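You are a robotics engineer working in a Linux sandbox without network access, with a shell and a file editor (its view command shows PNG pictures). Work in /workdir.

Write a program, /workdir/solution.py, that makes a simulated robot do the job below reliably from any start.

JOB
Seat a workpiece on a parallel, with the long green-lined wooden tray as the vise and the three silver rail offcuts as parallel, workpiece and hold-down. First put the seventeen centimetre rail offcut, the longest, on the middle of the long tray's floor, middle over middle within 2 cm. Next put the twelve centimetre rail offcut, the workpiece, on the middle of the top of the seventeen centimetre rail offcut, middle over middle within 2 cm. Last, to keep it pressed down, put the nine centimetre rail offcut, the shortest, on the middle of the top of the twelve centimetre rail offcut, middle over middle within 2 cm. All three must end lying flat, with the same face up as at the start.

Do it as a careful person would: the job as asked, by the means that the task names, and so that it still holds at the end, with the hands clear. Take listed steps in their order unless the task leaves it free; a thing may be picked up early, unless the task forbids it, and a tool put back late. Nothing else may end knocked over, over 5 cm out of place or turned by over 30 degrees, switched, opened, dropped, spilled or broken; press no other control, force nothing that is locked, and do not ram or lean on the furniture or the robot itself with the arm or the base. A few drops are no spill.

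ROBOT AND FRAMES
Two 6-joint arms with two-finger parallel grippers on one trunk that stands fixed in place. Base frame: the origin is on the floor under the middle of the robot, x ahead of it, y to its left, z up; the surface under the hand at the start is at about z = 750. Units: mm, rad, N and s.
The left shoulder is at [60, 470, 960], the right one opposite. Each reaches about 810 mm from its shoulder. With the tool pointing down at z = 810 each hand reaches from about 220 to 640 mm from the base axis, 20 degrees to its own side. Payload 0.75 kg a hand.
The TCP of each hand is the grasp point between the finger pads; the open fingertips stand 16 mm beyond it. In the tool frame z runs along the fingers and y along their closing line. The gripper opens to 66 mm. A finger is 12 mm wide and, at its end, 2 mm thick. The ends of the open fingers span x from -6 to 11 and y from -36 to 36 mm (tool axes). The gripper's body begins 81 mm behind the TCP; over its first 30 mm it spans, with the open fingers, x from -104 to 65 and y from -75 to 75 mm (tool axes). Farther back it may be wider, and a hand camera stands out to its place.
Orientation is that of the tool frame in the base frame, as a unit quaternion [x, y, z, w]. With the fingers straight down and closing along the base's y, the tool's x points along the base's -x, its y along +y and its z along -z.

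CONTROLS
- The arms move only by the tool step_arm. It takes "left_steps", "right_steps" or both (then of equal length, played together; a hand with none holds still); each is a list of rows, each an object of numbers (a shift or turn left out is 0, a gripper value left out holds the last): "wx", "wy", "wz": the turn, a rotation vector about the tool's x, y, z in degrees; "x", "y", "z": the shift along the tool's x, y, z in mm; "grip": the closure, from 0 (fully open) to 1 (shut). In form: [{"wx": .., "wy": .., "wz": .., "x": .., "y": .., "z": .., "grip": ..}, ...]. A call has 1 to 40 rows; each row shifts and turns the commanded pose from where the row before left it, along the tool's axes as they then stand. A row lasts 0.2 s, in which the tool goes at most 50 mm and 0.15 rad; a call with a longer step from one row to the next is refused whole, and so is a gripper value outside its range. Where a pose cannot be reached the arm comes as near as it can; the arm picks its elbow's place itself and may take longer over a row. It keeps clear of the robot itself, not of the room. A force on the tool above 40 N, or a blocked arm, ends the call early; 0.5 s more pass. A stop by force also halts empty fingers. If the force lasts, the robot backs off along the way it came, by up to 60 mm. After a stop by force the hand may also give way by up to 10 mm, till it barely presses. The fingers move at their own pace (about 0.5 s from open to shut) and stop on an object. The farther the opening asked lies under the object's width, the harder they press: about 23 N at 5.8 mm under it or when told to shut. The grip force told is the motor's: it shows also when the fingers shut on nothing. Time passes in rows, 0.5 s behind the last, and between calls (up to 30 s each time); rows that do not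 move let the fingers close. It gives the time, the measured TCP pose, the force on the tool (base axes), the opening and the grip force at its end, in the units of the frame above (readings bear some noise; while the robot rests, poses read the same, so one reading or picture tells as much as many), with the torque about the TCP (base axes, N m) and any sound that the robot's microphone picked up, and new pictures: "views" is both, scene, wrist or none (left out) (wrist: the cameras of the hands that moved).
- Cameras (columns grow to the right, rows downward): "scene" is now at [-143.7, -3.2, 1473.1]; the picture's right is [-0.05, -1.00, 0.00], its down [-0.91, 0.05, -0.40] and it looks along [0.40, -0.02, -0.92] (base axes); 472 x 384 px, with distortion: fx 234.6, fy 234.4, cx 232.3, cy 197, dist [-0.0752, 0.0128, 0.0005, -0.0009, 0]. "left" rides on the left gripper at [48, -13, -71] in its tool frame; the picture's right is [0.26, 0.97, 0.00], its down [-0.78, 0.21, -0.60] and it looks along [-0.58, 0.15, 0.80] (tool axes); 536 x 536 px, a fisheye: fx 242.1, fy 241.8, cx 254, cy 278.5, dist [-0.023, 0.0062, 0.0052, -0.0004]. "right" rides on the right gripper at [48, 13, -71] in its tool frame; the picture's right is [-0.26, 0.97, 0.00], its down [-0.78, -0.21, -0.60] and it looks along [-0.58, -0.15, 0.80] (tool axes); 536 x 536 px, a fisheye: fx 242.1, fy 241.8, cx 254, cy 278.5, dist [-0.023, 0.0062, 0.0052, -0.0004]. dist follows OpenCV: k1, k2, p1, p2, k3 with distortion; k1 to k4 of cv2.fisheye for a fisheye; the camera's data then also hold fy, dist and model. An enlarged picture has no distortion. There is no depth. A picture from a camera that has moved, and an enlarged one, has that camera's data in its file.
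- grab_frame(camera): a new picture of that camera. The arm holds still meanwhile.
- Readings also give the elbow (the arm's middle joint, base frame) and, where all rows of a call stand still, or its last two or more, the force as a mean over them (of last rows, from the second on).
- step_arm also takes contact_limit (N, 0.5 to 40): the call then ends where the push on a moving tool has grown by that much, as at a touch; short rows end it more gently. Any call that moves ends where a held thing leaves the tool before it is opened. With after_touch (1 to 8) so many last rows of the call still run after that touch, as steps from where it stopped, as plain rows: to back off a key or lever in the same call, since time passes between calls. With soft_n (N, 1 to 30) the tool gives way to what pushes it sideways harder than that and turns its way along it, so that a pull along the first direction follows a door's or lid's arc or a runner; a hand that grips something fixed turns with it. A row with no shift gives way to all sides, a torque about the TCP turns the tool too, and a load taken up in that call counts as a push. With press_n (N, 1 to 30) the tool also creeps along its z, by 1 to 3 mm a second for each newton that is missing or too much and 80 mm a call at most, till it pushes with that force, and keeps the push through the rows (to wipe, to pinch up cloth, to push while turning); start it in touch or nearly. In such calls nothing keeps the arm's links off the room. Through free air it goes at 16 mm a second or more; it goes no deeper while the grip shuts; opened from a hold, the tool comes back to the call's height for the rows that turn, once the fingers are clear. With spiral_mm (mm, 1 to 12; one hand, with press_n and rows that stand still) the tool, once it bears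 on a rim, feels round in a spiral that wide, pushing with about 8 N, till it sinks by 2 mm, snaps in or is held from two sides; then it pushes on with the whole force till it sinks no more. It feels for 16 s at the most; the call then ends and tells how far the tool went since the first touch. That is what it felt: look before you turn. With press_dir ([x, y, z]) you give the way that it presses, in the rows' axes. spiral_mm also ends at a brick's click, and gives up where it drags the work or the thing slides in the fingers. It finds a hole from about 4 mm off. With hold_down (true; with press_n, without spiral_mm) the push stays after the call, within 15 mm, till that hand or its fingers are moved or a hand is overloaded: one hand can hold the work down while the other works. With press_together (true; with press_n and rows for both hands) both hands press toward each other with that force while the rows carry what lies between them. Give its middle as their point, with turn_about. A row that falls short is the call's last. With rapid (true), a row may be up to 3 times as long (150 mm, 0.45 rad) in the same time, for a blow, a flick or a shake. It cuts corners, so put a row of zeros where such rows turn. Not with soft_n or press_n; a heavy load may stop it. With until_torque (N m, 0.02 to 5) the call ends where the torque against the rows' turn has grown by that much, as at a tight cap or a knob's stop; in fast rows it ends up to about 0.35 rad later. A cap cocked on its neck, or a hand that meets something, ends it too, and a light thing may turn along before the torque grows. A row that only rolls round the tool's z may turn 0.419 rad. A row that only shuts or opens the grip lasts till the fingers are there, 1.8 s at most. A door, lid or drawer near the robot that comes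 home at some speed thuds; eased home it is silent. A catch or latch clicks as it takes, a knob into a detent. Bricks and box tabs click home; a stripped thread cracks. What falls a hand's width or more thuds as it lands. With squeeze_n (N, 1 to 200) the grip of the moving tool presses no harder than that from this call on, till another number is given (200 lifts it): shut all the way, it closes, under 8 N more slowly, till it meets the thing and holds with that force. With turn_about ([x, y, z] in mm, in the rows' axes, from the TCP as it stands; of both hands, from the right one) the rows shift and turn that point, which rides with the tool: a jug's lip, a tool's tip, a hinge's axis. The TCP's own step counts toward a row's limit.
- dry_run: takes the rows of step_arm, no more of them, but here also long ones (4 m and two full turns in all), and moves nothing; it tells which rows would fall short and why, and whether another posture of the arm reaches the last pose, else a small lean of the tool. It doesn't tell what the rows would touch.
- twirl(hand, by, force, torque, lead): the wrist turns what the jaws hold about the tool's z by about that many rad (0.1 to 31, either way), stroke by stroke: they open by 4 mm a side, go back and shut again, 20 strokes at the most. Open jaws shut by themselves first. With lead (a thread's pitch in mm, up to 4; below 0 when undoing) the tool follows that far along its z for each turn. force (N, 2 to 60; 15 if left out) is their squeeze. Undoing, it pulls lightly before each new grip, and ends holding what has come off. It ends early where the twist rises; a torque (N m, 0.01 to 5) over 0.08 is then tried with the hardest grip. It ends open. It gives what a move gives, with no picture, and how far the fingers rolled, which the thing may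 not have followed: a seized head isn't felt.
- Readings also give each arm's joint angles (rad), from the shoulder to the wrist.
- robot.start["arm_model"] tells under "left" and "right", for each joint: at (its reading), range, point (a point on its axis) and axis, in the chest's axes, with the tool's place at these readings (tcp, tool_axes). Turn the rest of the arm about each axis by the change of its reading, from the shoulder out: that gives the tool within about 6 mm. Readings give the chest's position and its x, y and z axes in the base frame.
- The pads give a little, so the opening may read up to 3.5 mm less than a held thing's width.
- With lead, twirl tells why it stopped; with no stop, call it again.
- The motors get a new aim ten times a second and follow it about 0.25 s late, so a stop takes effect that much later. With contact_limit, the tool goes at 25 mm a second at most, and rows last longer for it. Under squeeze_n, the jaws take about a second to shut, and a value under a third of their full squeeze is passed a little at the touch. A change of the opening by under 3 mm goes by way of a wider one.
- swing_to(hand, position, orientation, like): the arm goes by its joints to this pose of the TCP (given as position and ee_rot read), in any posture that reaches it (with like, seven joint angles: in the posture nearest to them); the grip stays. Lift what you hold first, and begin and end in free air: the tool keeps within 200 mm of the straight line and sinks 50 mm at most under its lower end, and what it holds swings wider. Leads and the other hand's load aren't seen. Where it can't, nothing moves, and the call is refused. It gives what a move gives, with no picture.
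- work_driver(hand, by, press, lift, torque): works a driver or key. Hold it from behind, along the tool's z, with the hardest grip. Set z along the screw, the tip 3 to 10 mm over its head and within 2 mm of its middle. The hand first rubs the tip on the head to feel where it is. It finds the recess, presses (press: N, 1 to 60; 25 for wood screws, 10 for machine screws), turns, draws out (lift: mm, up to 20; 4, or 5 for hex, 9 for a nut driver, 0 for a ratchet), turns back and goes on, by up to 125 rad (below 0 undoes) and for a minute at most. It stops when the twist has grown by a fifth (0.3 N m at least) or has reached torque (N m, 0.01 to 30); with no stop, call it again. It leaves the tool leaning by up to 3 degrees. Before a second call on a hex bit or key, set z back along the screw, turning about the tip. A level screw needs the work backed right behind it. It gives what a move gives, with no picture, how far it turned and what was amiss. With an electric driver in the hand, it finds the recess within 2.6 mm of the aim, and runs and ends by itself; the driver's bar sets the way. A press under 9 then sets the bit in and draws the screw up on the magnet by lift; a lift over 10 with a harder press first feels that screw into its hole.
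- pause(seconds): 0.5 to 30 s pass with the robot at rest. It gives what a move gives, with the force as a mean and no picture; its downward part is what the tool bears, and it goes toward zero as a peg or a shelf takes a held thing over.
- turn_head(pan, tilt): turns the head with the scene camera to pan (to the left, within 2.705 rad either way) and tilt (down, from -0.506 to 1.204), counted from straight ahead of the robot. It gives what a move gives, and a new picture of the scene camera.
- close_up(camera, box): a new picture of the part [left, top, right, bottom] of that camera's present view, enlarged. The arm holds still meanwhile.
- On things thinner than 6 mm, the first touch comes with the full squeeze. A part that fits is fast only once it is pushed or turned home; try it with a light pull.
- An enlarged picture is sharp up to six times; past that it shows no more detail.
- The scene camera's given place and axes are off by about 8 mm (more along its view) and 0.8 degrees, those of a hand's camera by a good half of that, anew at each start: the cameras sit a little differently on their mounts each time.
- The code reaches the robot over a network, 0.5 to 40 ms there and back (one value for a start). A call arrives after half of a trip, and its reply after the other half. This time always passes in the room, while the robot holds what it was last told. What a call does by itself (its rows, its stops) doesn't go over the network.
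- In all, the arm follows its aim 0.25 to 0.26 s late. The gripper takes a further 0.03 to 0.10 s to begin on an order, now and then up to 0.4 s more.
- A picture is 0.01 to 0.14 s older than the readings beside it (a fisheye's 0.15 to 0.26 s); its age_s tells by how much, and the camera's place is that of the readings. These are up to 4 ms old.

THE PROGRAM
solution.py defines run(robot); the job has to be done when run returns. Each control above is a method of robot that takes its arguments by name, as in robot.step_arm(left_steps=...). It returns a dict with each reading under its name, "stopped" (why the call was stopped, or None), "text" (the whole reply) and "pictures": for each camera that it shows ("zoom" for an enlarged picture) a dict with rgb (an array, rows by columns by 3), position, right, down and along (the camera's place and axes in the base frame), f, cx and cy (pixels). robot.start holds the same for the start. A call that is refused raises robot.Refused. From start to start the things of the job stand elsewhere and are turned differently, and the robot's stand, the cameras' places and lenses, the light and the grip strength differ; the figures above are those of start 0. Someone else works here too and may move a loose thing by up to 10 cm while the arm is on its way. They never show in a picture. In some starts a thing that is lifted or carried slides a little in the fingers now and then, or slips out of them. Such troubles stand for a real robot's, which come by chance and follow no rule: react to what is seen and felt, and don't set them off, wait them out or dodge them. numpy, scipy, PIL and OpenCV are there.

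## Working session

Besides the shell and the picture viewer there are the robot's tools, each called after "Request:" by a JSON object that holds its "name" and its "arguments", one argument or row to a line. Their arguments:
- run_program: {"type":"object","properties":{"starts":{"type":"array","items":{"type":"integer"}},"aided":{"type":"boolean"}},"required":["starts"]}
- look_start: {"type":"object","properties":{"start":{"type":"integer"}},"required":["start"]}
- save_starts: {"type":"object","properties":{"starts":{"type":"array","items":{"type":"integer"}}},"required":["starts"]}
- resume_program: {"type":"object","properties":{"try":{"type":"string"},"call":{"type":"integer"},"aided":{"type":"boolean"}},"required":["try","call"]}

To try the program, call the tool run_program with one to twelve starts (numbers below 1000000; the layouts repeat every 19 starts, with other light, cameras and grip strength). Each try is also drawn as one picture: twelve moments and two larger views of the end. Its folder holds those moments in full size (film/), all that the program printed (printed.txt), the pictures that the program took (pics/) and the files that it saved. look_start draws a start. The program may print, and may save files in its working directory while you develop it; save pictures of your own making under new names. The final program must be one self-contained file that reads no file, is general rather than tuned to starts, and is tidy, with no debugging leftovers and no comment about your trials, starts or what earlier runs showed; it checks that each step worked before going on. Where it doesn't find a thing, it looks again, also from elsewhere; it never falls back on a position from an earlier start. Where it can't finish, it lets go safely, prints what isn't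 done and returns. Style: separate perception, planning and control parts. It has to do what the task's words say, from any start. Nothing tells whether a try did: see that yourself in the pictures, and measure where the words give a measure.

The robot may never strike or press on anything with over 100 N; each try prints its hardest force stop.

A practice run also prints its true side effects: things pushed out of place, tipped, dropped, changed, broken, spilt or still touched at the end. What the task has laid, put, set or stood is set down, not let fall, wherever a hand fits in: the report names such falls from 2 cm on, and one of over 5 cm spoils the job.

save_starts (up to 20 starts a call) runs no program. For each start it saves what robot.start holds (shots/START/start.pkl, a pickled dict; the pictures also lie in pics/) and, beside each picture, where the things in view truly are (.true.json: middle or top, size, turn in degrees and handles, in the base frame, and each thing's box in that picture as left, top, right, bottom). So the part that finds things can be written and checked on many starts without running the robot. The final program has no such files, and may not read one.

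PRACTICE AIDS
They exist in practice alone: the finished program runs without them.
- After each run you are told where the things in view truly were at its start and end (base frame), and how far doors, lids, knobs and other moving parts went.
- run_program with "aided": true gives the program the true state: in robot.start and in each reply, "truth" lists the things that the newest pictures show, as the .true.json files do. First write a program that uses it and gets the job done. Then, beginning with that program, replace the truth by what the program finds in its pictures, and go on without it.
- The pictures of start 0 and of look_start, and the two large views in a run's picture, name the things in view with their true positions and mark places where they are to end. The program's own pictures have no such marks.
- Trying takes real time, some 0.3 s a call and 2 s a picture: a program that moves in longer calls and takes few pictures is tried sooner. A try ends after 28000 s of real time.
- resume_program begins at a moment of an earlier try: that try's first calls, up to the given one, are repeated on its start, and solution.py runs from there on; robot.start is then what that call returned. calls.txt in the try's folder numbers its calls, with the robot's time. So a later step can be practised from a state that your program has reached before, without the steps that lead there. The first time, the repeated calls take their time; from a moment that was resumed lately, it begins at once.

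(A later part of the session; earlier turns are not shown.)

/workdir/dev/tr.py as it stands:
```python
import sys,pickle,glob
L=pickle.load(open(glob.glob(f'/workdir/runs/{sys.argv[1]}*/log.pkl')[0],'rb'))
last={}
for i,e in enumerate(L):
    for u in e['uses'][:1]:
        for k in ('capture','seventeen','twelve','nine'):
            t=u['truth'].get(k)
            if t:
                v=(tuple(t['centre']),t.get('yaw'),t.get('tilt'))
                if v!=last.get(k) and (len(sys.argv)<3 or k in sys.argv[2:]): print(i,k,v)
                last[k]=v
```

Request:
{"name": "run_program", "arguments": {
  "starts": [14,15,35,13,7,8],
  "aided": true
}}

```text
start 14: the program ran to its end; ended at 216 s after 131 calls; force stops 0; side effects: none; picture: runs/017_start14/film.png
truly, at the start (base frame, mm): seventeen centimetre rail offcut middle [254.0, -118.0, 763.0], turned 0.0 degrees; capture tray top [400.0, 37.0, 755.0], turned 176.0 degrees; twelve centimetre rail offcut middle [412.0, -351.0, 763.0], turned -90.0 degrees; nine centimetre rail offcut middle [308.0, 205.0, 763.0], turned -90.0 degrees; clock minutes button middle [521.0, -259.0, 771.0], slid to -0.0 (shut 0.0, open 3.0); capture tray middle [400.0, 37.0, 758.0], turned 176.0 degrees; clock start button middle [521.0, -298.0, 771.0], slid to -0.0 (shut 0.0, open 3.0); eraser middle [515.0, -185.0, 756.0], turned -15.0 degrees; clock rocker middle [569.0, -320.0, 813.0], turned to -6.0 degrees (shut -6.0, open 6.0); clock reset button middle [521.0, -337.0, 771.0], slid to -0.0 (shut 0.0, open 3.0); chess clock middle [563.0, -320.0, 779.0], turned -90.0 degrees; score card middle [560.0, -90.0, 750.0], turned -86.0 degrees; battery lid middle [610.0, -320.0, 778.0], turned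 to -0.0 degrees (shut 0.0, open 88.0); sponge middle [550.0, 215.0, 766.0]; pencil middle [635.0, -90.0, 754.0], turned -96.0 degrees; weighing tray middle [430.0, 370.0, 758.0], turned -90.0 degrees
truly, at the end (base frame, mm): seventeen centimetre rail offcut middle [401.0, 34.0, 768.0], turned -5.0 degrees; capture tray top [400.0, 37.0, 755.0], turned 176.0 degrees; twelve centimetre rail offcut middle [401.0, 32.0, 793.0], turned 176.0 degrees; nine centimetre rail offcut middle [398.0, 32.0, 818.0], turned 176.0 degrees; weighing tray middle [430.0, 370.0, 758.0], turned -90.0 degrees; clock reset button middle [521.0, -337.0, 771.0], slid to -0.0 (shut 0.0, open 3.0); clock start button middle [521.0, -298.0, 771.0], slid to -0.0 (shut 0.0, open 3.0); clock rocker middle [569.0, -320.0, 813.0], turned to -6.0 degrees (shut -6.0, open 6.0); clock minutes button middle [521.0, -259.0, 771.0], slid to -0.0 (shut 0.0, open 3.0); chess clock middle [563.0, -320.0, 779.0], turned -90.0 degrees; kitchen scale tare button middle [564.0, 315.0, 769.0], slid to -0.0 (shut 0.0, open 2.0); sponge middle [550.0, 215.0, 766.0]; battery lid middle [610.0, -320.0, 778.0], turned to -0.0 degrees (shut 0.0, open 88.0); eraser middle [515.0, -185.0, 756.0], turned -15.0 degrees; black king middle [608.0, -613.0, 834.0], turned -96.0 degrees; kitchen scale middle [650.0, 370.0, 759.0], turned -90.0 degrees
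truly, parts that move: clock minutes button slides from 0 (shut) to 3 (open) mm: -0 at the start, -0 to -0 on the way, -0 at the end; clock start button slides from 0 (shut) to 3 (open) mm: -0 at the start, -0 to -0 on the way, -0 at the end; clock rocker turns from -6 (shut) to 6 (open) degrees: -6 at the start, -6 to -6 on the way, -6 at the end; clock reset button slides from 0 (shut) to 3 (open) mm: -0 at the start, -0 to -0 on the way, -0 at the end; battery lid turns from 0 (shut) to 88 (open) degrees: -0 at the start, -0 to -0 on the way, -0 at the end; kitchen scale tare button slides from 0 (shut) to 2 (open) mm: -0 at the start, -0 to -0 on the way, -0 at the end; clock power switch slides from 0 (shut) to 14 (open) mm: 14 at the start, 14 to 14 on the way, 14 at the end; battery lid catch slides from 0 (shut) to 9 (open) mm: 0 at the start, 0 to 0 on the way, 0 at the end
Setback: the rail is not seen under the hand.
The three rails are stacked in the middle of the tray.
170l15 120r15 120r15 90l0 calls 131 pics 39 t 216 real 404

start 15: the program ran to its end; ended at 240 s after 150 calls; force stops 0; side effects: none; picture: runs/017_start15/film.png
truly, at the start (base frame, mm): seventeen centimetre rail offcut middle [274.0, 26.0, 763.0], turned 0.0 degrees; capture tray top [379.0, 26.0, 755.0], turned -7.0 degrees; twelve centimetre rail offcut middle [274.0, -198.0, 763.0], turned -90.0 degrees; nine centimetre rail offcut middle [284.0, 243.0, 763.0], turned -90.0 degrees; capture tray middle [379.0, 26.0, 758.0], turned -7.0 degrees; clock rocker middle [569.0, -220.0, 813.0], turned to -6.0 degrees (shut -6.0, open 6.0); clock reset button middle [521.0, -237.0, 771.0], slid to -0.0 (shut 0.0, open 3.0); eraser middle [515.0,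 -85.0, 756.0], turned -15.0 degrees; clock power switch middle [521.0, -285.0, 772.0], slid to 14.0 (shut 0.0, open 14.0); chess clock middle [563.0, -220.0, 779.0], turned -90.0 degrees; battery lid middle [610.0, -220.0, 778.0], turned to -0.0 degrees (shut 0.0, open 88.0); score card middle [560.0, 10.0, 750.0], turned -86.0 degrees; sponge middle [550.0, 315.0, 766.0]; rubber stamp middle [670.0, 140.0, 789.0], turned -80.0 degrees; pencil middle [635.0, 10.0, 754.0], turned -96.0 degrees
truly, at the end (base frame, mm): seventeen centimetre rail offcut middle [380.0, 23.0, 768.0], turned -6.0 degrees; capture tray top [379.0, 26.0, 755.0], turned -7.0 degrees; twelve centimetre rail offcut middle [380.0, 24.0, 793.0], turned -6.0 degrees; nine centimetre rail offcut middle [380.0, 24.0, 818.0], turned 174.0 degrees; weighing tray middle [430.0, 470.0, 758.0], turned -90.0 degrees; kitchen scale tare button middle [564.0, 415.0, 769.0], slid to -0.0 (shut 0.0, open 2.0); sponge middle [550.0, 315.0, 766.0]; clock rocker middle [569.0, -220.0, 813.0], turned to -6.0 degrees (shut -6.0, open 6.0); black king middle [608.0, -513.0, 834.0], turned -96.0 degrees; chess clock middle [563.0, -220.0, 779.0], turned -90.0 degrees; black pawn middle [663.0, -462.0, 813.0], turned -90.0 degrees; kitchen scale middle [650.0, 470.0, 759.0], turned -90.0 degrees
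truly, parts that move: clock rocker turns from -6 (shut) to 6 (open) degrees: -6 at the start, -6 to -6 on the way, -6 at the end; clock reset button slides from 0 (shut) to 3 (open) mm: -0 at the start, -0 to -0 on the way, -0 at the end; clock power switch slides from 0 (shut) to 14 (open) mm: 14 at the start, 14 to 14 on the way, 14 at the end; battery lid turns from 0 (shut) to 88 (open) degrees: -0 at the start, -0 to -0 on the way, -0 at the end; kitchen scale tare button slides from 0 (shut) to 2 (open) mm: -0 at the start, -0 to -0 on the way, -0 at the end; clock start button slides from 0 (shut) to 3 (open) mm: -0 at the start, -0 to -0 on the way, -0 at the end; clock minutes button slides from 0 (shut) to 3 (open) mm: -0 at the start, -0 to -0 on the way, -0 at the end; battery lid catch slides from 0 (shut) to 9 (open) mm: 0 at the start, 0 to 0 on the way, 0 at the end
Setback: the rail lies elsewhere now.
Setback: the left arm was stopped (stopped in row 15 (left hand): the held thing left the tool; the commanded pose is now the measured one).
The three rails are stacked in the middle of the tray.
Not confirmed: that a rail which fell has the same face up; its faces look alike.
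170l0 170l5 120r10 90l5 90l5 calls 150 pics 44 t 240 real 420

start 35: the program ran to its end; ended at 305 s after 212 calls; force stops 0; side effects: none; picture: runs/017_start35/film.png
truly, at the start (base frame, mm): seventeen centimetre rail offcut middle [206.0, -70.0, 763.0], turned 0.0 degrees; capture tray top [330.0, -50.0, 755.0], turned 0.0 degrees; twelve centimetre rail offcut middle [283.0, -377.0, 763.0], turned -90.0 degrees; nine centimetre rail offcut middle [382.0, 171.0, 763.0], turned -90.0 degrees; clock rocker middle [519.0, -320.0, 813.0], turned to -6.0 degrees (shut -6.0, open 6.0); capture tray middle [330.0, -50.0, 758.0], turned 0.0 degrees; clock reset button middle [471.0, -337.0, 771.0], slid to -0.0 (shut 0.0, open 3.0); clock power switch middle [471.0, -385.0, 772.0], slid to 14.0 (shut 0.0, open 14.0); clock start button middle [471.0, -298.0, 771.0], slid to -0.0 (shut 0.0, open 3.0); chess clock middle [513.0, -320.0, 779.0], turned -90.0 degrees; battery lid catch middle [566.0, -358.0, 781.0], slid to 0.0 (shut 0.0, open 9.0); battery lid middle [560.0, -320.0, 778.0], turned to -0.0 degrees (shut 0.0, open 88.0); clock minutes button middle [471.0, -259.0, 771.0], slid to -0.0 (shut 0.0, open 3.0); score card middle [510.0, -90.0, 750.0], turned -86.0 degrees; eraser middle [465.0, -185.0, 756.0], turned -15.0 degrees; sponge middle [500.0, 215.0, 766.0]
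truly, at the end (base frame, mm): seventeen centimetre rail offcut middle [331.0, -50.0, 768.0], turned -1.0 degrees; capture tray top [330.0, -50.0, 755.0], turned 0.0 degrees; twelve centimetre rail offcut middle [333.0, -49.0, 793.0], turned 0.0 degrees; nine centimetre rail offcut middle [382.0, 171.0, 763.0], turned -90.0 degrees; weighing tray middle [380.0, 370.0, 758.0], turned -90.0 degrees; clock rocker middle [519.0, -320.0, 813.0], turned to -6.0 degrees (shut -6.0, open 6.0); chess clock middle [513.0, -320.0, 779.0], turned -90.0 degrees; kitchen scale tare button middle [514.0, 315.0, 769.0], slid to -0.0 (shut 0.0, open 2.0); battery lid middle [560.0, -320.0, 778.0], turned to -0.0 degrees (shut 0.0, open 88.0); sponge middle [500.0, 215.0, 766.0]; eraser middle [465.0, -185.0, 756.0], turned -15.0 degrees; black king middle [558.0, -613.0, 834.0], turned -96.0 degrees; kitchen scale middle [600.0, 370.0, 759.0], turned -90.0 degrees; black pawn middle [613.0, -562.0, 813.0], turned -90.0 degrees; capture tray middle [330.0, -50.0, 758.0], turned 0.0 degrees
truly, parts that move: clock rocker turns from -6 (shut) to 6 (open) degrees: -6 at the start, -6 to -6 on the way, -6 at the end; clock reset button slides from 0 (shut) to 3 (open) mm: -0 at the start, -0 to -0 on the way, -0 at the end; clock power switch slides from 0 (shut) to 14 (open) mm: 14 at the start, 14 to 14 on the way, 14 at the end; clock start button slides from 0 (shut) to 3 (open) mm: -0 at the start, -0 to -0 on the way, -0 at the end; battery lid catch slides from 0 (shut) to 9 (open) mm: 0 at the start, 0 to 0 on the way, 0 at the end; battery lid turns from 0 (shut) to 88 (open) degrees: -0 at the start, -0 to -0 on the way, -0 at the end; clock minutes button slides from 0 (shut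) to 3 (open) mm: -0 at the start, -0 to -0 on the way, -0 at the end; kitchen scale tare button slides from 0 (shut) to 2 (open) mm: -0 at the start, -0 to -0 on the way, -0 at the end
Setback: the rail lies elsewhere now.
Setback: the 120 mm rail is not on its seat.
Setback: the rail is not where it was.
Setback: the rail is not where it was.
Setback: the rail is not where it was.
Setback: the rail is not where it was.
Setback: the rail is not where it was.
Setback: the rail is not where it was.
Not done: the 170 mm rail is not seated.
Not done: the 120 mm rail is not seated.
Not done: the 90 mm rail is not seated.
170r-2L-20 170r2L15 120r-5 calls 212 pics 81 t 305 real 556

start 13: the program ran to its end; ended at 221 s after 138 calls; force stops 0; side effects: none; picture: runs/017_start13/film.png
truly, at the start (base frame, mm): seventeen centimetre rail offcut middle [336.0, -73.0, 763.0], turned 0.0 degrees; capture tray top [435.0, 20.0, 755.0], turned -176.0 degrees; twelve centimetre rail offcut middle [307.0, -211.0, 763.0], turned -90.0 degrees; nine centimetre rail offcut middle [412.0, 352.0, 763.0], turned -90.0 degrees; capture tray middle [435.0, 20.0, 758.0], turned -176.0 degrees; clock minutes button middle [571.0, -159.0, 771.0], slid to -0.0 (shut 0.0, open 3.0); eraser middle [565.0, -85.0, 756.0], turned -15.0 degrees; clock rocker middle [619.0, -220.0, 813.0], turned to -6.0 degrees (shut -6.0, open 6.0); chess clock middle [613.0, -220.0, 779.0], turned -90.0 degrees; score card middle [610.0, 10.0, 750.0], turned -86.0 degrees; sponge middle [600.0, 315.0, 766.0]
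truly, at the end (base frame, mm): seventeen centimetre rail offcut middle [437.0, 20.0, 768.0], turned 4.0 degrees; capture tray top [435.0, 20.0, 755.0], turned -176.0 degrees; twelve centimetre rail offcut middle [435.0, 14.0, 793.0], turned -176.0 degrees; nine centimetre rail offcut middle [411.0, 173.0, 772.0], turned 30.0 degrees; weighing tray middle [480.0, 470.0, 758.0], turned -90.0 degrees; sponge middle [600.0, 315.0, 766.0]; kitchen scale tare button middle [614.0, 415.0, 769.0], slid to -0.0 (shut 0.0, open 2.0); clock start button middle [571.0, -198.0, 771.0], slid to -0.0 (shut 0.0, open 3.0); clock rocker middle [619.0, -220.0, 813.0], turned to -6.0 degrees (shut -6.0, open 6.0); black king middle [658.0, -513.0, 834.0], turned -96.0 degrees; chess clock middle [613.0, -220.0, 779.0], turned -90.0 degrees; clock minutes button middle [571.0, -159.0, 771.0], slid to -0.0 (shut 0.0, open 3.0)
truly, parts that move: clock minutes button slides from 0 (shut) to 3 (open) mm: -0 at the start, -0 to -0 on the way, -0 at the end; clock rocker turns from -6 (shut) to 6 (open) degrees: -6 at the start, -6 to -6 on the way, -6 at the end; clock power switch slides from 0 (shut) to 14 (open) mm: 14 at the start, 14 to 14 on the way, 14 at the end; clock reset button slides from 0 (shut) to 3 (open) mm: -0 at the start, -0 to -0 on the way, -0 at the end; clock start button slides from 0 (shut) to 3 (open) mm: -0 at the start, -0 to -0 on the way, -0 at the end; kitchen scale tare button slides from 0 (shut) to 2 (open) mm: -0 at the start, -0 to -0 on the way, -0 at the end; battery lid turns from 0 (shut) to 88 (open) degrees: -0 at the start, -0 to -0 on the way, -0 at the end; ink pad lid turns from 0 (shut) to 130 (open) degrees: -0 at the start, -0 to -0 on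 the way, -0 at the end
Setback: the rail is not seen under the hand.
Setback: the left arm was stopped (stopped in row 28 (left hand): the held thing left the tool; the commanded pose is now the measured one).
    try: _run(spy)
         ~~~~^^^^^
  File "solution.py", line 1371, in run
    if not job.done and not attempt(job.advance):
                            ~~~~~~~^^^^^^^^^^^^^
  File "solution.py", line 1364, in attempt
    step()
    ~~~~^^
  File "solution.py", line 1232, in advance
    plan = self.choose_plan()
  File "solution.py", line 1409, in g
    r = f(*a, **k); after(r, *a, **k); return r
  File "solution.py", line 1253, in choose_plan
    arm = next((plan.arm for plan in transfers(arms, start, seat, seat)), arms[0])
                                     ~~~~~~~~~^^^^^^^^^^^^^^^^^^^^^^^^^
  File "solution.py", line 729, in transfers
    plans += islice((plan for plan in pitched if plan.strain() < np.inf), 1)
  File "solution.py", line 729, in <genexpr>
    plans += islice((plan for plan in pitched if plan.strain() < np.inf), 1)
                                                 ~~~~~~~~~~~^^
  File "solution.py", line 681, in strain
    for hand in self.route():
                ~~~~~~~~~~^^
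  File "solution.py", line 674, in route
    rails = [self.taken, *self.stops(), self.aloft(self.goal), self.goal]
                          ~~~~~~~~~~^^
  File "solution.py", line 664, in stops
    return [self.aloft(stop) for stop in stops]
            ~~~~~~~~~~^^^^^^
  File "solution.py", line 643, in aloft
    axis = np.outer(np.linspace(-0.5, 0.5, 21), (LENGTHS[level], 0, 0))
                                                 ~~~~~~~^^^^^^^
IndexError: tuple index out of range

170l15 170l10 120r20 90l15 TILT nine 13 calls 138 pics 45 t 218 real 411

start 7: the program ran to its end; ended at 173 s after 109 calls; force stops 0; side effects: none; picture: runs/017_start7/film.png
truly, at the start (base frame, mm): seventeen centimetre rail offcut middle [325.0, -51.0, 763.0], turned 0.0 degrees; capture tray top [422.0, 9.0, 755.0], turned 178.0 degrees; twelve centimetre rail offcut middle [473.0, -235.0, 763.0], turned -90.0 degrees; nine centimetre rail offcut middle [333.0, 233.0, 763.0], turned -90.0 degrees; clock minutes button middle [571.0, -159.0, 771.0], slid to -0.0 (shut 0.0, open 3.0); clock start button middle [571.0, -198.0, 771.0], slid to -0.0 (shut 0.0, open 3.0); capture tray middle [422.0, 9.0, 758.0], turned 178.0 degrees; clock reset button middle [571.0, -237.0, 771.0], slid to -0.0 (shut 0.0, open 3.0); clock rocker middle [619.0, -220.0, 813.0], turned to -6.0 degrees (shut -6.0, open 6.0); eraser middle [565.0, -85.0, 756.0], turned -15.0 degrees; chess clock middle [613.0, -220.0, 779.0], turned -90.0 degrees; score card middle [610.0, 10.0, 750.0], turned -86.0 degrees; pencil middle [685.0, 10.0, 754.0], turned -96.0 degrees; sponge middle [600.0, 315.0, 766.0]
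truly, at the end (base frame, mm): seventeen centimetre rail offcut middle [423.0, 8.0, 768.0], turned -2.0 degrees; capture tray top [422.0, 9.0, 755.0], turned 178.0 degrees; twelve centimetre rail offcut middle [424.0, 8.0, 793.0], turned -2.0 degrees; nine centimetre rail offcut middle [424.0, 8.0, 818.0], turned 178.0 degrees; weighing tray middle [480.0, 470.0, 758.0], turned -90.0 degrees; sponge middle [600.0, 315.0, 766.0]; clock reset button middle [571.0, -237.0, 771.0], slid to -0.0 (shut 0.0, open 3.0); kitchen scale tare button middle [614.0, 415.0, 769.0], slid to -0.0 (shut 0.0, open 2.0); clock rocker middle [619.0, -220.0, 813.0], turned to -6.0 degrees (shut -6.0, open 6.0); black king middle [658.0, -513.0, 834.0], turned -96.0 degrees; chess clock middle [613.0, -220.0, 779.0], turned -90.0 degrees
truly, parts that move: clock minutes button slides from 0 (shut) to 3 (open) mm: -0 at the start, -0 to -0 on the way, -0 at the end; clock start button slides from 0 (shut) to 3 (open) mm: -0 at the start, -0 to -0 on the way, -0 at the end; clock reset button slides from 0 (shut) to 3 (open) mm: -0 at the start, -0 to -0 on the way, -0 at the end; clock rocker turns from -6 (shut) to 6 (open) degrees: -6 at the start, -6 to -6 on the way, -6 at the end; kitchen scale tare button slides from 0 (shut) to 2 (open) mm: -0 at the start, -0 to -0 on the way, -0 at the end; clock power switch slides from 0 (shut) to 14 (open) mm: 14 at the start, 14 to 14 on the way, 14 at the end; ink pad lid turns from 0 (shut) to 130 (open) degrees: -0 at the start, -0 to -0 on the way, -0 at the end; battery lid turns from 0 (shut) to 88 (open) degrees: -0 at the start, -0 to -0 on the way, -0 at the end
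The three rails are stacked in the middle of the tray.
170r15 120r15 90l10 calls 109 pics 31 t 173 real 311

start 8: the program ran to its end; ended at 177 s after 111 calls; force stops 0; side effects: none; picture: runs/017_start8/film.png
truly, at the start (base frame, mm): seventeen centimetre rail offcut middle [234.0, -20.0, 763.0], turned 0.0 degrees; capture tray top [353.0, -62.0, 755.0], turned -174.0 degrees; twelve centimetre rail offcut middle [293.0, -224.0, 763.0], turned -90.0 degrees; nine centimetre rail offcut middle [277.0, 216.0, 763.0], turned -90.0 degrees; clock minutes button middle [521.0, -209.0, 771.0], slid to -0.0 (shut 0.0, open 3.0); clock start button middle [521.0, -248.0, 771.0], slid to -0.0 (shut 0.0, open 3.0); capture tray middle [353.0, -62.0, 758.0], turned -174.0 degrees; clock rocker middle [569.0, -270.0, 813.0], turned to -6.0 degrees (shut -6.0, open 6.0); eraser middle [515.0, -135.0, 756.0], turned -15.0 degrees; clock reset button middle [521.0, -287.0, 771.0], slid to -0.0 (shut 0.0, open 3.0); chess clock middle [563.0, -270.0, 779.0], turned -90.0 degrees; battery lid middle [610.0, -270.0, 778.0], turned to -0.0 degrees (shut 0.0, open 88.0); score card middle [560.0, -40.0, 750.0], turned -86.0 degrees; sponge middle [550.0, 265.0, 766.0]; pencil middle [635.0, -40.0, 754.0], turned -96.0 degrees; weighing tray middle [430.0, 420.0, 758.0], turned -90.0 degrees
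truly, at the end (base frame, mm): seventeen centimetre rail offcut middle [357.0, -60.0, 768.0], turned 7.0 degrees; capture tray top [355.0, -61.0, 755.0], turned -174.0 degrees; twelve centimetre rail offcut middle [358.0, -59.0, 793.0], turned 6.0 degrees; nine centimetre rail offcut middle [355.0, -61.0, 818.0], turned 5.0 degrees; weighing tray middle [430.0, 420.0, 758.0], turned -90.0 degrees; clock reset button middle [521.0, -287.0, 771.0], slid to -0.0 (shut 0.0, open 3.0); clock rocker middle [569.0, -270.0, 813.0], turned to -6.0 degrees (shut -6.0, open 6.0); kitchen scale tare button middle [564.0, 365.0, 769.0], slid to -0.0 (shut 0.0, open 2.0); clock start button middle [521.0, -248.0, 771.0], slid to -0.0 (shut 0.0, open 3.0); sponge middle [550.0, 265.0, 766.0]; chess clock middle [563.0, -270.0, 779.0], turned -90.0 degrees; black king middle [608.0, -563.0, 834.0], turned -96.0 degrees; kitchen scale middle [650.0, 420.0, 759.0], turned -90.0 degrees; black pawn middle [663.0, -512.0, 813.0], turned -90.0 degrees; eraser middle [515.0, -135.0, 756.0], turned -15.0 degrees; capture tray middle [355.0, -61.0, 758.0], turned -174.0 degrees
truly, parts that move: clock minutes button slides from 0 (shut) to 3 (open) mm: -0 at the start, -0 to -0 on the way, -0 at the end; clock start button slides from 0 (shut) to 3 (open) mm: -0 at the start, -0 to -0 on the way, -0 at the end; clock rocker turns from -6 (shut) to 6 (open) degrees: -6 at the start, -6 to -6 on the way, -6 at the end; clock reset button slides from 0 (shut) to 3 (open) mm: -0 at the start, -0 to -0 on the way, -0 at the end; battery lid turns from 0 (shut) to 88 (open) degrees: -0 at the start, -0 to -0 on the way, -0 at the end; battery lid catch slides from 0 (shut) to 9 (open) mm: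 0 at the start, 0 to 0 on the way, 0 at the end; clock power switch slides from 0 (shut) to 14 (open) mm: 14 at the start, 14 to 14 on the way, 14 at the end; kitchen scale tare button slides from 0 (shut) to 2 (open) mm: -0 at the start, -0 to -0 on the way, -0 at the end
The three rails are stacked in the middle of the tray.
170r0 120r0 90l10 calls 111 pics 31 t 177 real 329
```

```bash
cd /workdir && grep -v '^   d' runs/017_start13/trace.txt | awk '/STOPPED/{f=1} f{print; n++} n>24{exit}' | cut -c1-170; echo; grep -v '^   [cd]' runs/017_start35/trace.txt | awk '/PLAN 120/{f=1} f{print; n++} n>32{exit}' | cut -c1-170;  echo; grep -v '^   d' runs/017_start15/trace.txt | grep -B1 -A5 STOPPED | cut -c1-170; python dev/tr.py 017_start15 nine
```

```text
   STOPPED step_arm stopped in row 28 (left hand): the held thing left the tool; the comma [417.4, 135.4, 833.9] [299.9, -400.4, 1025.2]
PRINT Setback: the left arm was stopped (stopped in row 28 (left hand): the held thing left the tool; the commanded pose is now the measured one).
   c129 t208 l at [408.2 161.7 938.9] err [-1.  -1.  14.1] dq [  2 -36   9   4  -8  -2] fr [-26  22  -6   6] w0.2 el1.59 F9 feel
   c131 l jaws 40.0 -> 40.1 at [ 300.6  394.8 1025.7]
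   c132 t215 l at [429.7  27.2 931.9] err [ 2.6  0.1 -1.8] dq [ -4  11 -13   1   6  -3] fr [-34  21   2   5] w40.1 el1.00 F24 
  #40 tray [432.3  19.4 755. ] h98.2 p0.0 tilt [-0.3 -2.1] rise -0.8 si1.00/0.99 en0.92/0.97 true [435.0, 20.0, 758.0] -176.0
  #40 trackS 90 None d None si0.02/1.0 sl0.50/1.0 fr0.12/1.0 ba0.75/1.0 true [411.0, 173.0, 772.0] 30.0 TILT13
  #40 trackS 120 [433.1  13.4 792.4] h98.5 p-0.0 d [-4.6  1.6 -0.1] si1.00/1.0 sl1.00/1.0 fr1.00/1.0 ba0.62/1.0 true [435.0, 14.0, 793.0] -176.0
   c134 l jaws 40.0 -> 40.1 at [ 301.7  393.3 1026.6]
  #42 tray [421.8  40.6 780.6] h94.1 p0.0 si0.54/1.00 en0.89/1.00 true [435.0, 20.0, 758.0] -176.0
  #42 find [90] 
  #43 find [90] 
  #44 find [90] 90 [386.8 190.7 813.2] h129.4 p-0.0 true [411.0, 173.0, 772.0] 30.0 TILT13
Traceback (most recent call last):
  File "solution.py", line 1463, in run
    try: _run(spy)
         ~~~~^^^^^
  File "solution.py", line 1371, in run
    if not job.done and not attempt(job.advance):
                            ~~~~~~~^^^^^^^^^^^^^
  File "solution.py", line 1364, in attempt
    step()
    ~~~~^^
  File "solution.py", line 1232, in advance
    plan = self.choose_plan()

PLAN 120 right pitch -5 lean 0 [ 280.3 -388.7  766.4] h6.2 p0.0 -> [331.6 -45.5 792.5] h95.6 p0.0
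  #18 find [120] 120 [ 277.  -379.5  762.8] h7.4 p-1.1 true [283.0, -377.0, 763.0] -90.0
  #19 find [120] 120 [ 278.2 -378.5  763.3] h7.3 p-1.6 true [283.0, -377.0, 763.0] -90.0
  #20 find [120] 120 [ 279.  -378.8  761.9] h7.5 p-0.4 true [283.0, -377.0, 763.0] -90.0
  #21 find [120] 120 [ 278.5 -376.9  761.4] h7.8 p-0.1 true [283.0, -377.0, 763.0] -90.0
  #22 trackH 120 [ 278.3 -379.4  803. ] h7.6 p-0.6 d [ 0.1 -0.1 -0.2] si1.00/0.6 sl0.98/1.0 fr0.00/0.8 ba1.00/1.0 true [282.0, -379.0, 804.0] -90.0
     held [ 1.4 -0.1  8.5] h0.2 p9.4
  #23 trackH 120 [329.9 -39.  812.8] h95.9 p0.6 d [ 0.4 -0.4  0.2] si0.94/0.6 sl0.98/1.0 fr0.83/0.8 ba0.75/1.0 true [330.0, -43.0, 814.0] -1.0 TILT2
     held [ 1.1 -0.5  8.2] h-0.2 p10.3
  #23 tray [330.5 -44.4 755. ] h96.5 p0.0 tilt [-0.5  2.5] rise -4.8 si1.00/0.58 en1.00/0.45 true [330.0, -50.0, 758.0] 0.0
  #24 trackH 120 [331.8 -43.2 805.3] h95.4 p-2.0 d [0.8 0.3 0.7] si0.76/0.6 sl1.00/1.0 fr1.00/0.8 ba1.00/1.0 true [332.0, -48.0, 806.0] -1.0 TILT2
     held [ 0.4 -0.2  7.4] h0.4 p8.6
  #24 tray [330.4 -44.6 755. ] h96.5 p0.0 tilt [-0.4  2.4] rise -4.5 si1.00/0.55 en1.00/0.47 true [330.0, -50.0, 758.0] 0.0
  #24 stub 170 missing False d [ 0.  -0.1 -0. ] si1.00/0.0 sl1.00/0.0 fr0.00/0.0 ba1.00/1.0 len 3
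  #25 tray [332.4 -44.6 755. ] h96.0 p0.0 tilt [-0.2  2.6] rise -4.4 si1.00/0.82 en1.00/0.98 true [330.0, -50.0, 758.0] 0.0
  #25 trackS 120 None d None si0.74/1.0 sl0.90/1.0 fr0.62/1.0 ba0.75/1.0 true [333.0, -49.0, 793.0] 0.0
PRINT Setback: the 120 mm rail is not on its seat.
  #26 tray [330.9 -48.8 755. ] h95.5 p0.0 tilt [-0.3  3.3] rise -3.6 si1.00/1.00 en1.00/0.80 true [330.0, -50.0, 758.0] 0.0
  #26 trackS 120 None d None si0.69/1.0 sl0.97/1.0 fr0.25/1.0 ba0.75/1.0 true [333.0, -49.0, 793.0] 0.0
  #26 trackS 170 None d None si0.22/1.0 sl0.51/1.0 fr0.38/1.0 ba1.00/1.0 true [331.0, -50.0, 768.0] -1.0
  #26 find [120] 
  #28 tray [320.4 -53.9 759.4] h90.5 p0.0 si1.00/1.00 en1.00/1.00 true [330.0, -50.0, 758.0] 0.0
  #28 find [170, 120, 90] 90 [376.7 167.4 759.4] h0.2 p0.1 true [382.0, 171.0, 763.0] -90.0; 120 [325.7 -52.7 794.6] h90.1 p0.0 true [333.0, -49.0, 793.0] 0.0
  #29 find [170] 
  #30 find [170] 
  #31 find [170] 
  #32 find [170] 170 [310.2 -65.4 772.5] h95.0 p-0.9 true [331.0, -50.0, 768.0] -1.0
  #33 tray [330.4 -47.5 755. ] h95.7 p0.0 tilt [-0.2  3.1] rise -4.1 si1.00/1.00 en1.00/0.72 true [330.0, -50.0, 758.0] 0.0
  #34 find [170] 
  #35 find [170] 
PRINT Setback: the rail is not where it was.
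  #37 tray [320.4 -53.8 759.4] h90.5 p0.0 si1.00/1.00 en1.00/1.00 true [330.0, -50.0, 758.0] 0.0
  #37 find [170, 120, 90] 90 [376.7 167.4 759.4] h0.2 p0.1 true [382.0, 171.0, 763.0] -90.0; 120 [325.7 -52.7 794.6] h90.1 p0.0 true [333.0, -49.0, 793.0] 0.0

     held [2.5 0.2 7.9] h0.2 p-5.8
   STOPPED step_arm stopped in row 15 (left hand): the held thing left the tool; the comma [353.0, 208.2, 804.9] [300.5, -400.0, 1024.7]
PRINT Setback: the left arm was stopped (stopped in row 15 (left hand): the held thing left the tool; the commanded pose is now the measured one).
   c106 t170 l at [346.6 214.6 935.3] err [-1.3  1.1 10.2] dq [  3 -35  11  -6  -4   5] fr [-26  22  -7   6] w0.0 el1.89 F10 feel
   c108 l jaws 40.0 -> 40.0 at [ 305.   398.9 1028.3]
   c109 t177 l at [388.5  21.1 932.3] err [ 0.7 -1.2 -1.5] dq [ 2  8 -8 -6  2  9] fr [-31  21  -3   5] w40.0 el1.06 F23 
  #30 tray [384.7  27.5 755. ] h84.0 p0.0 tilt [-2.9  0.7] rise 10.5 si1.00/0.99 en1.00/0.94 true [379.0, 26.0, 758.0] -7.0
1 nine ((284.0, 243.0, 763.0), -90.0, 0)
29 nine ((284.0, 244.0, 803.0), -90.0, 0)
30 nine ((321.0, 215.0, 763.0), -128.0, 0)
40 nine ((322.0, 216.0, 802.0), -128.0, 0)
41 nine ((384.0, 58.0, 840.0), 175.0, 1)
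42 nine ((379.0, 25.0, 829.0), 174.0, 0)
43 nine ((380.0, 24.0, 818.0), 174.0, 0)
```

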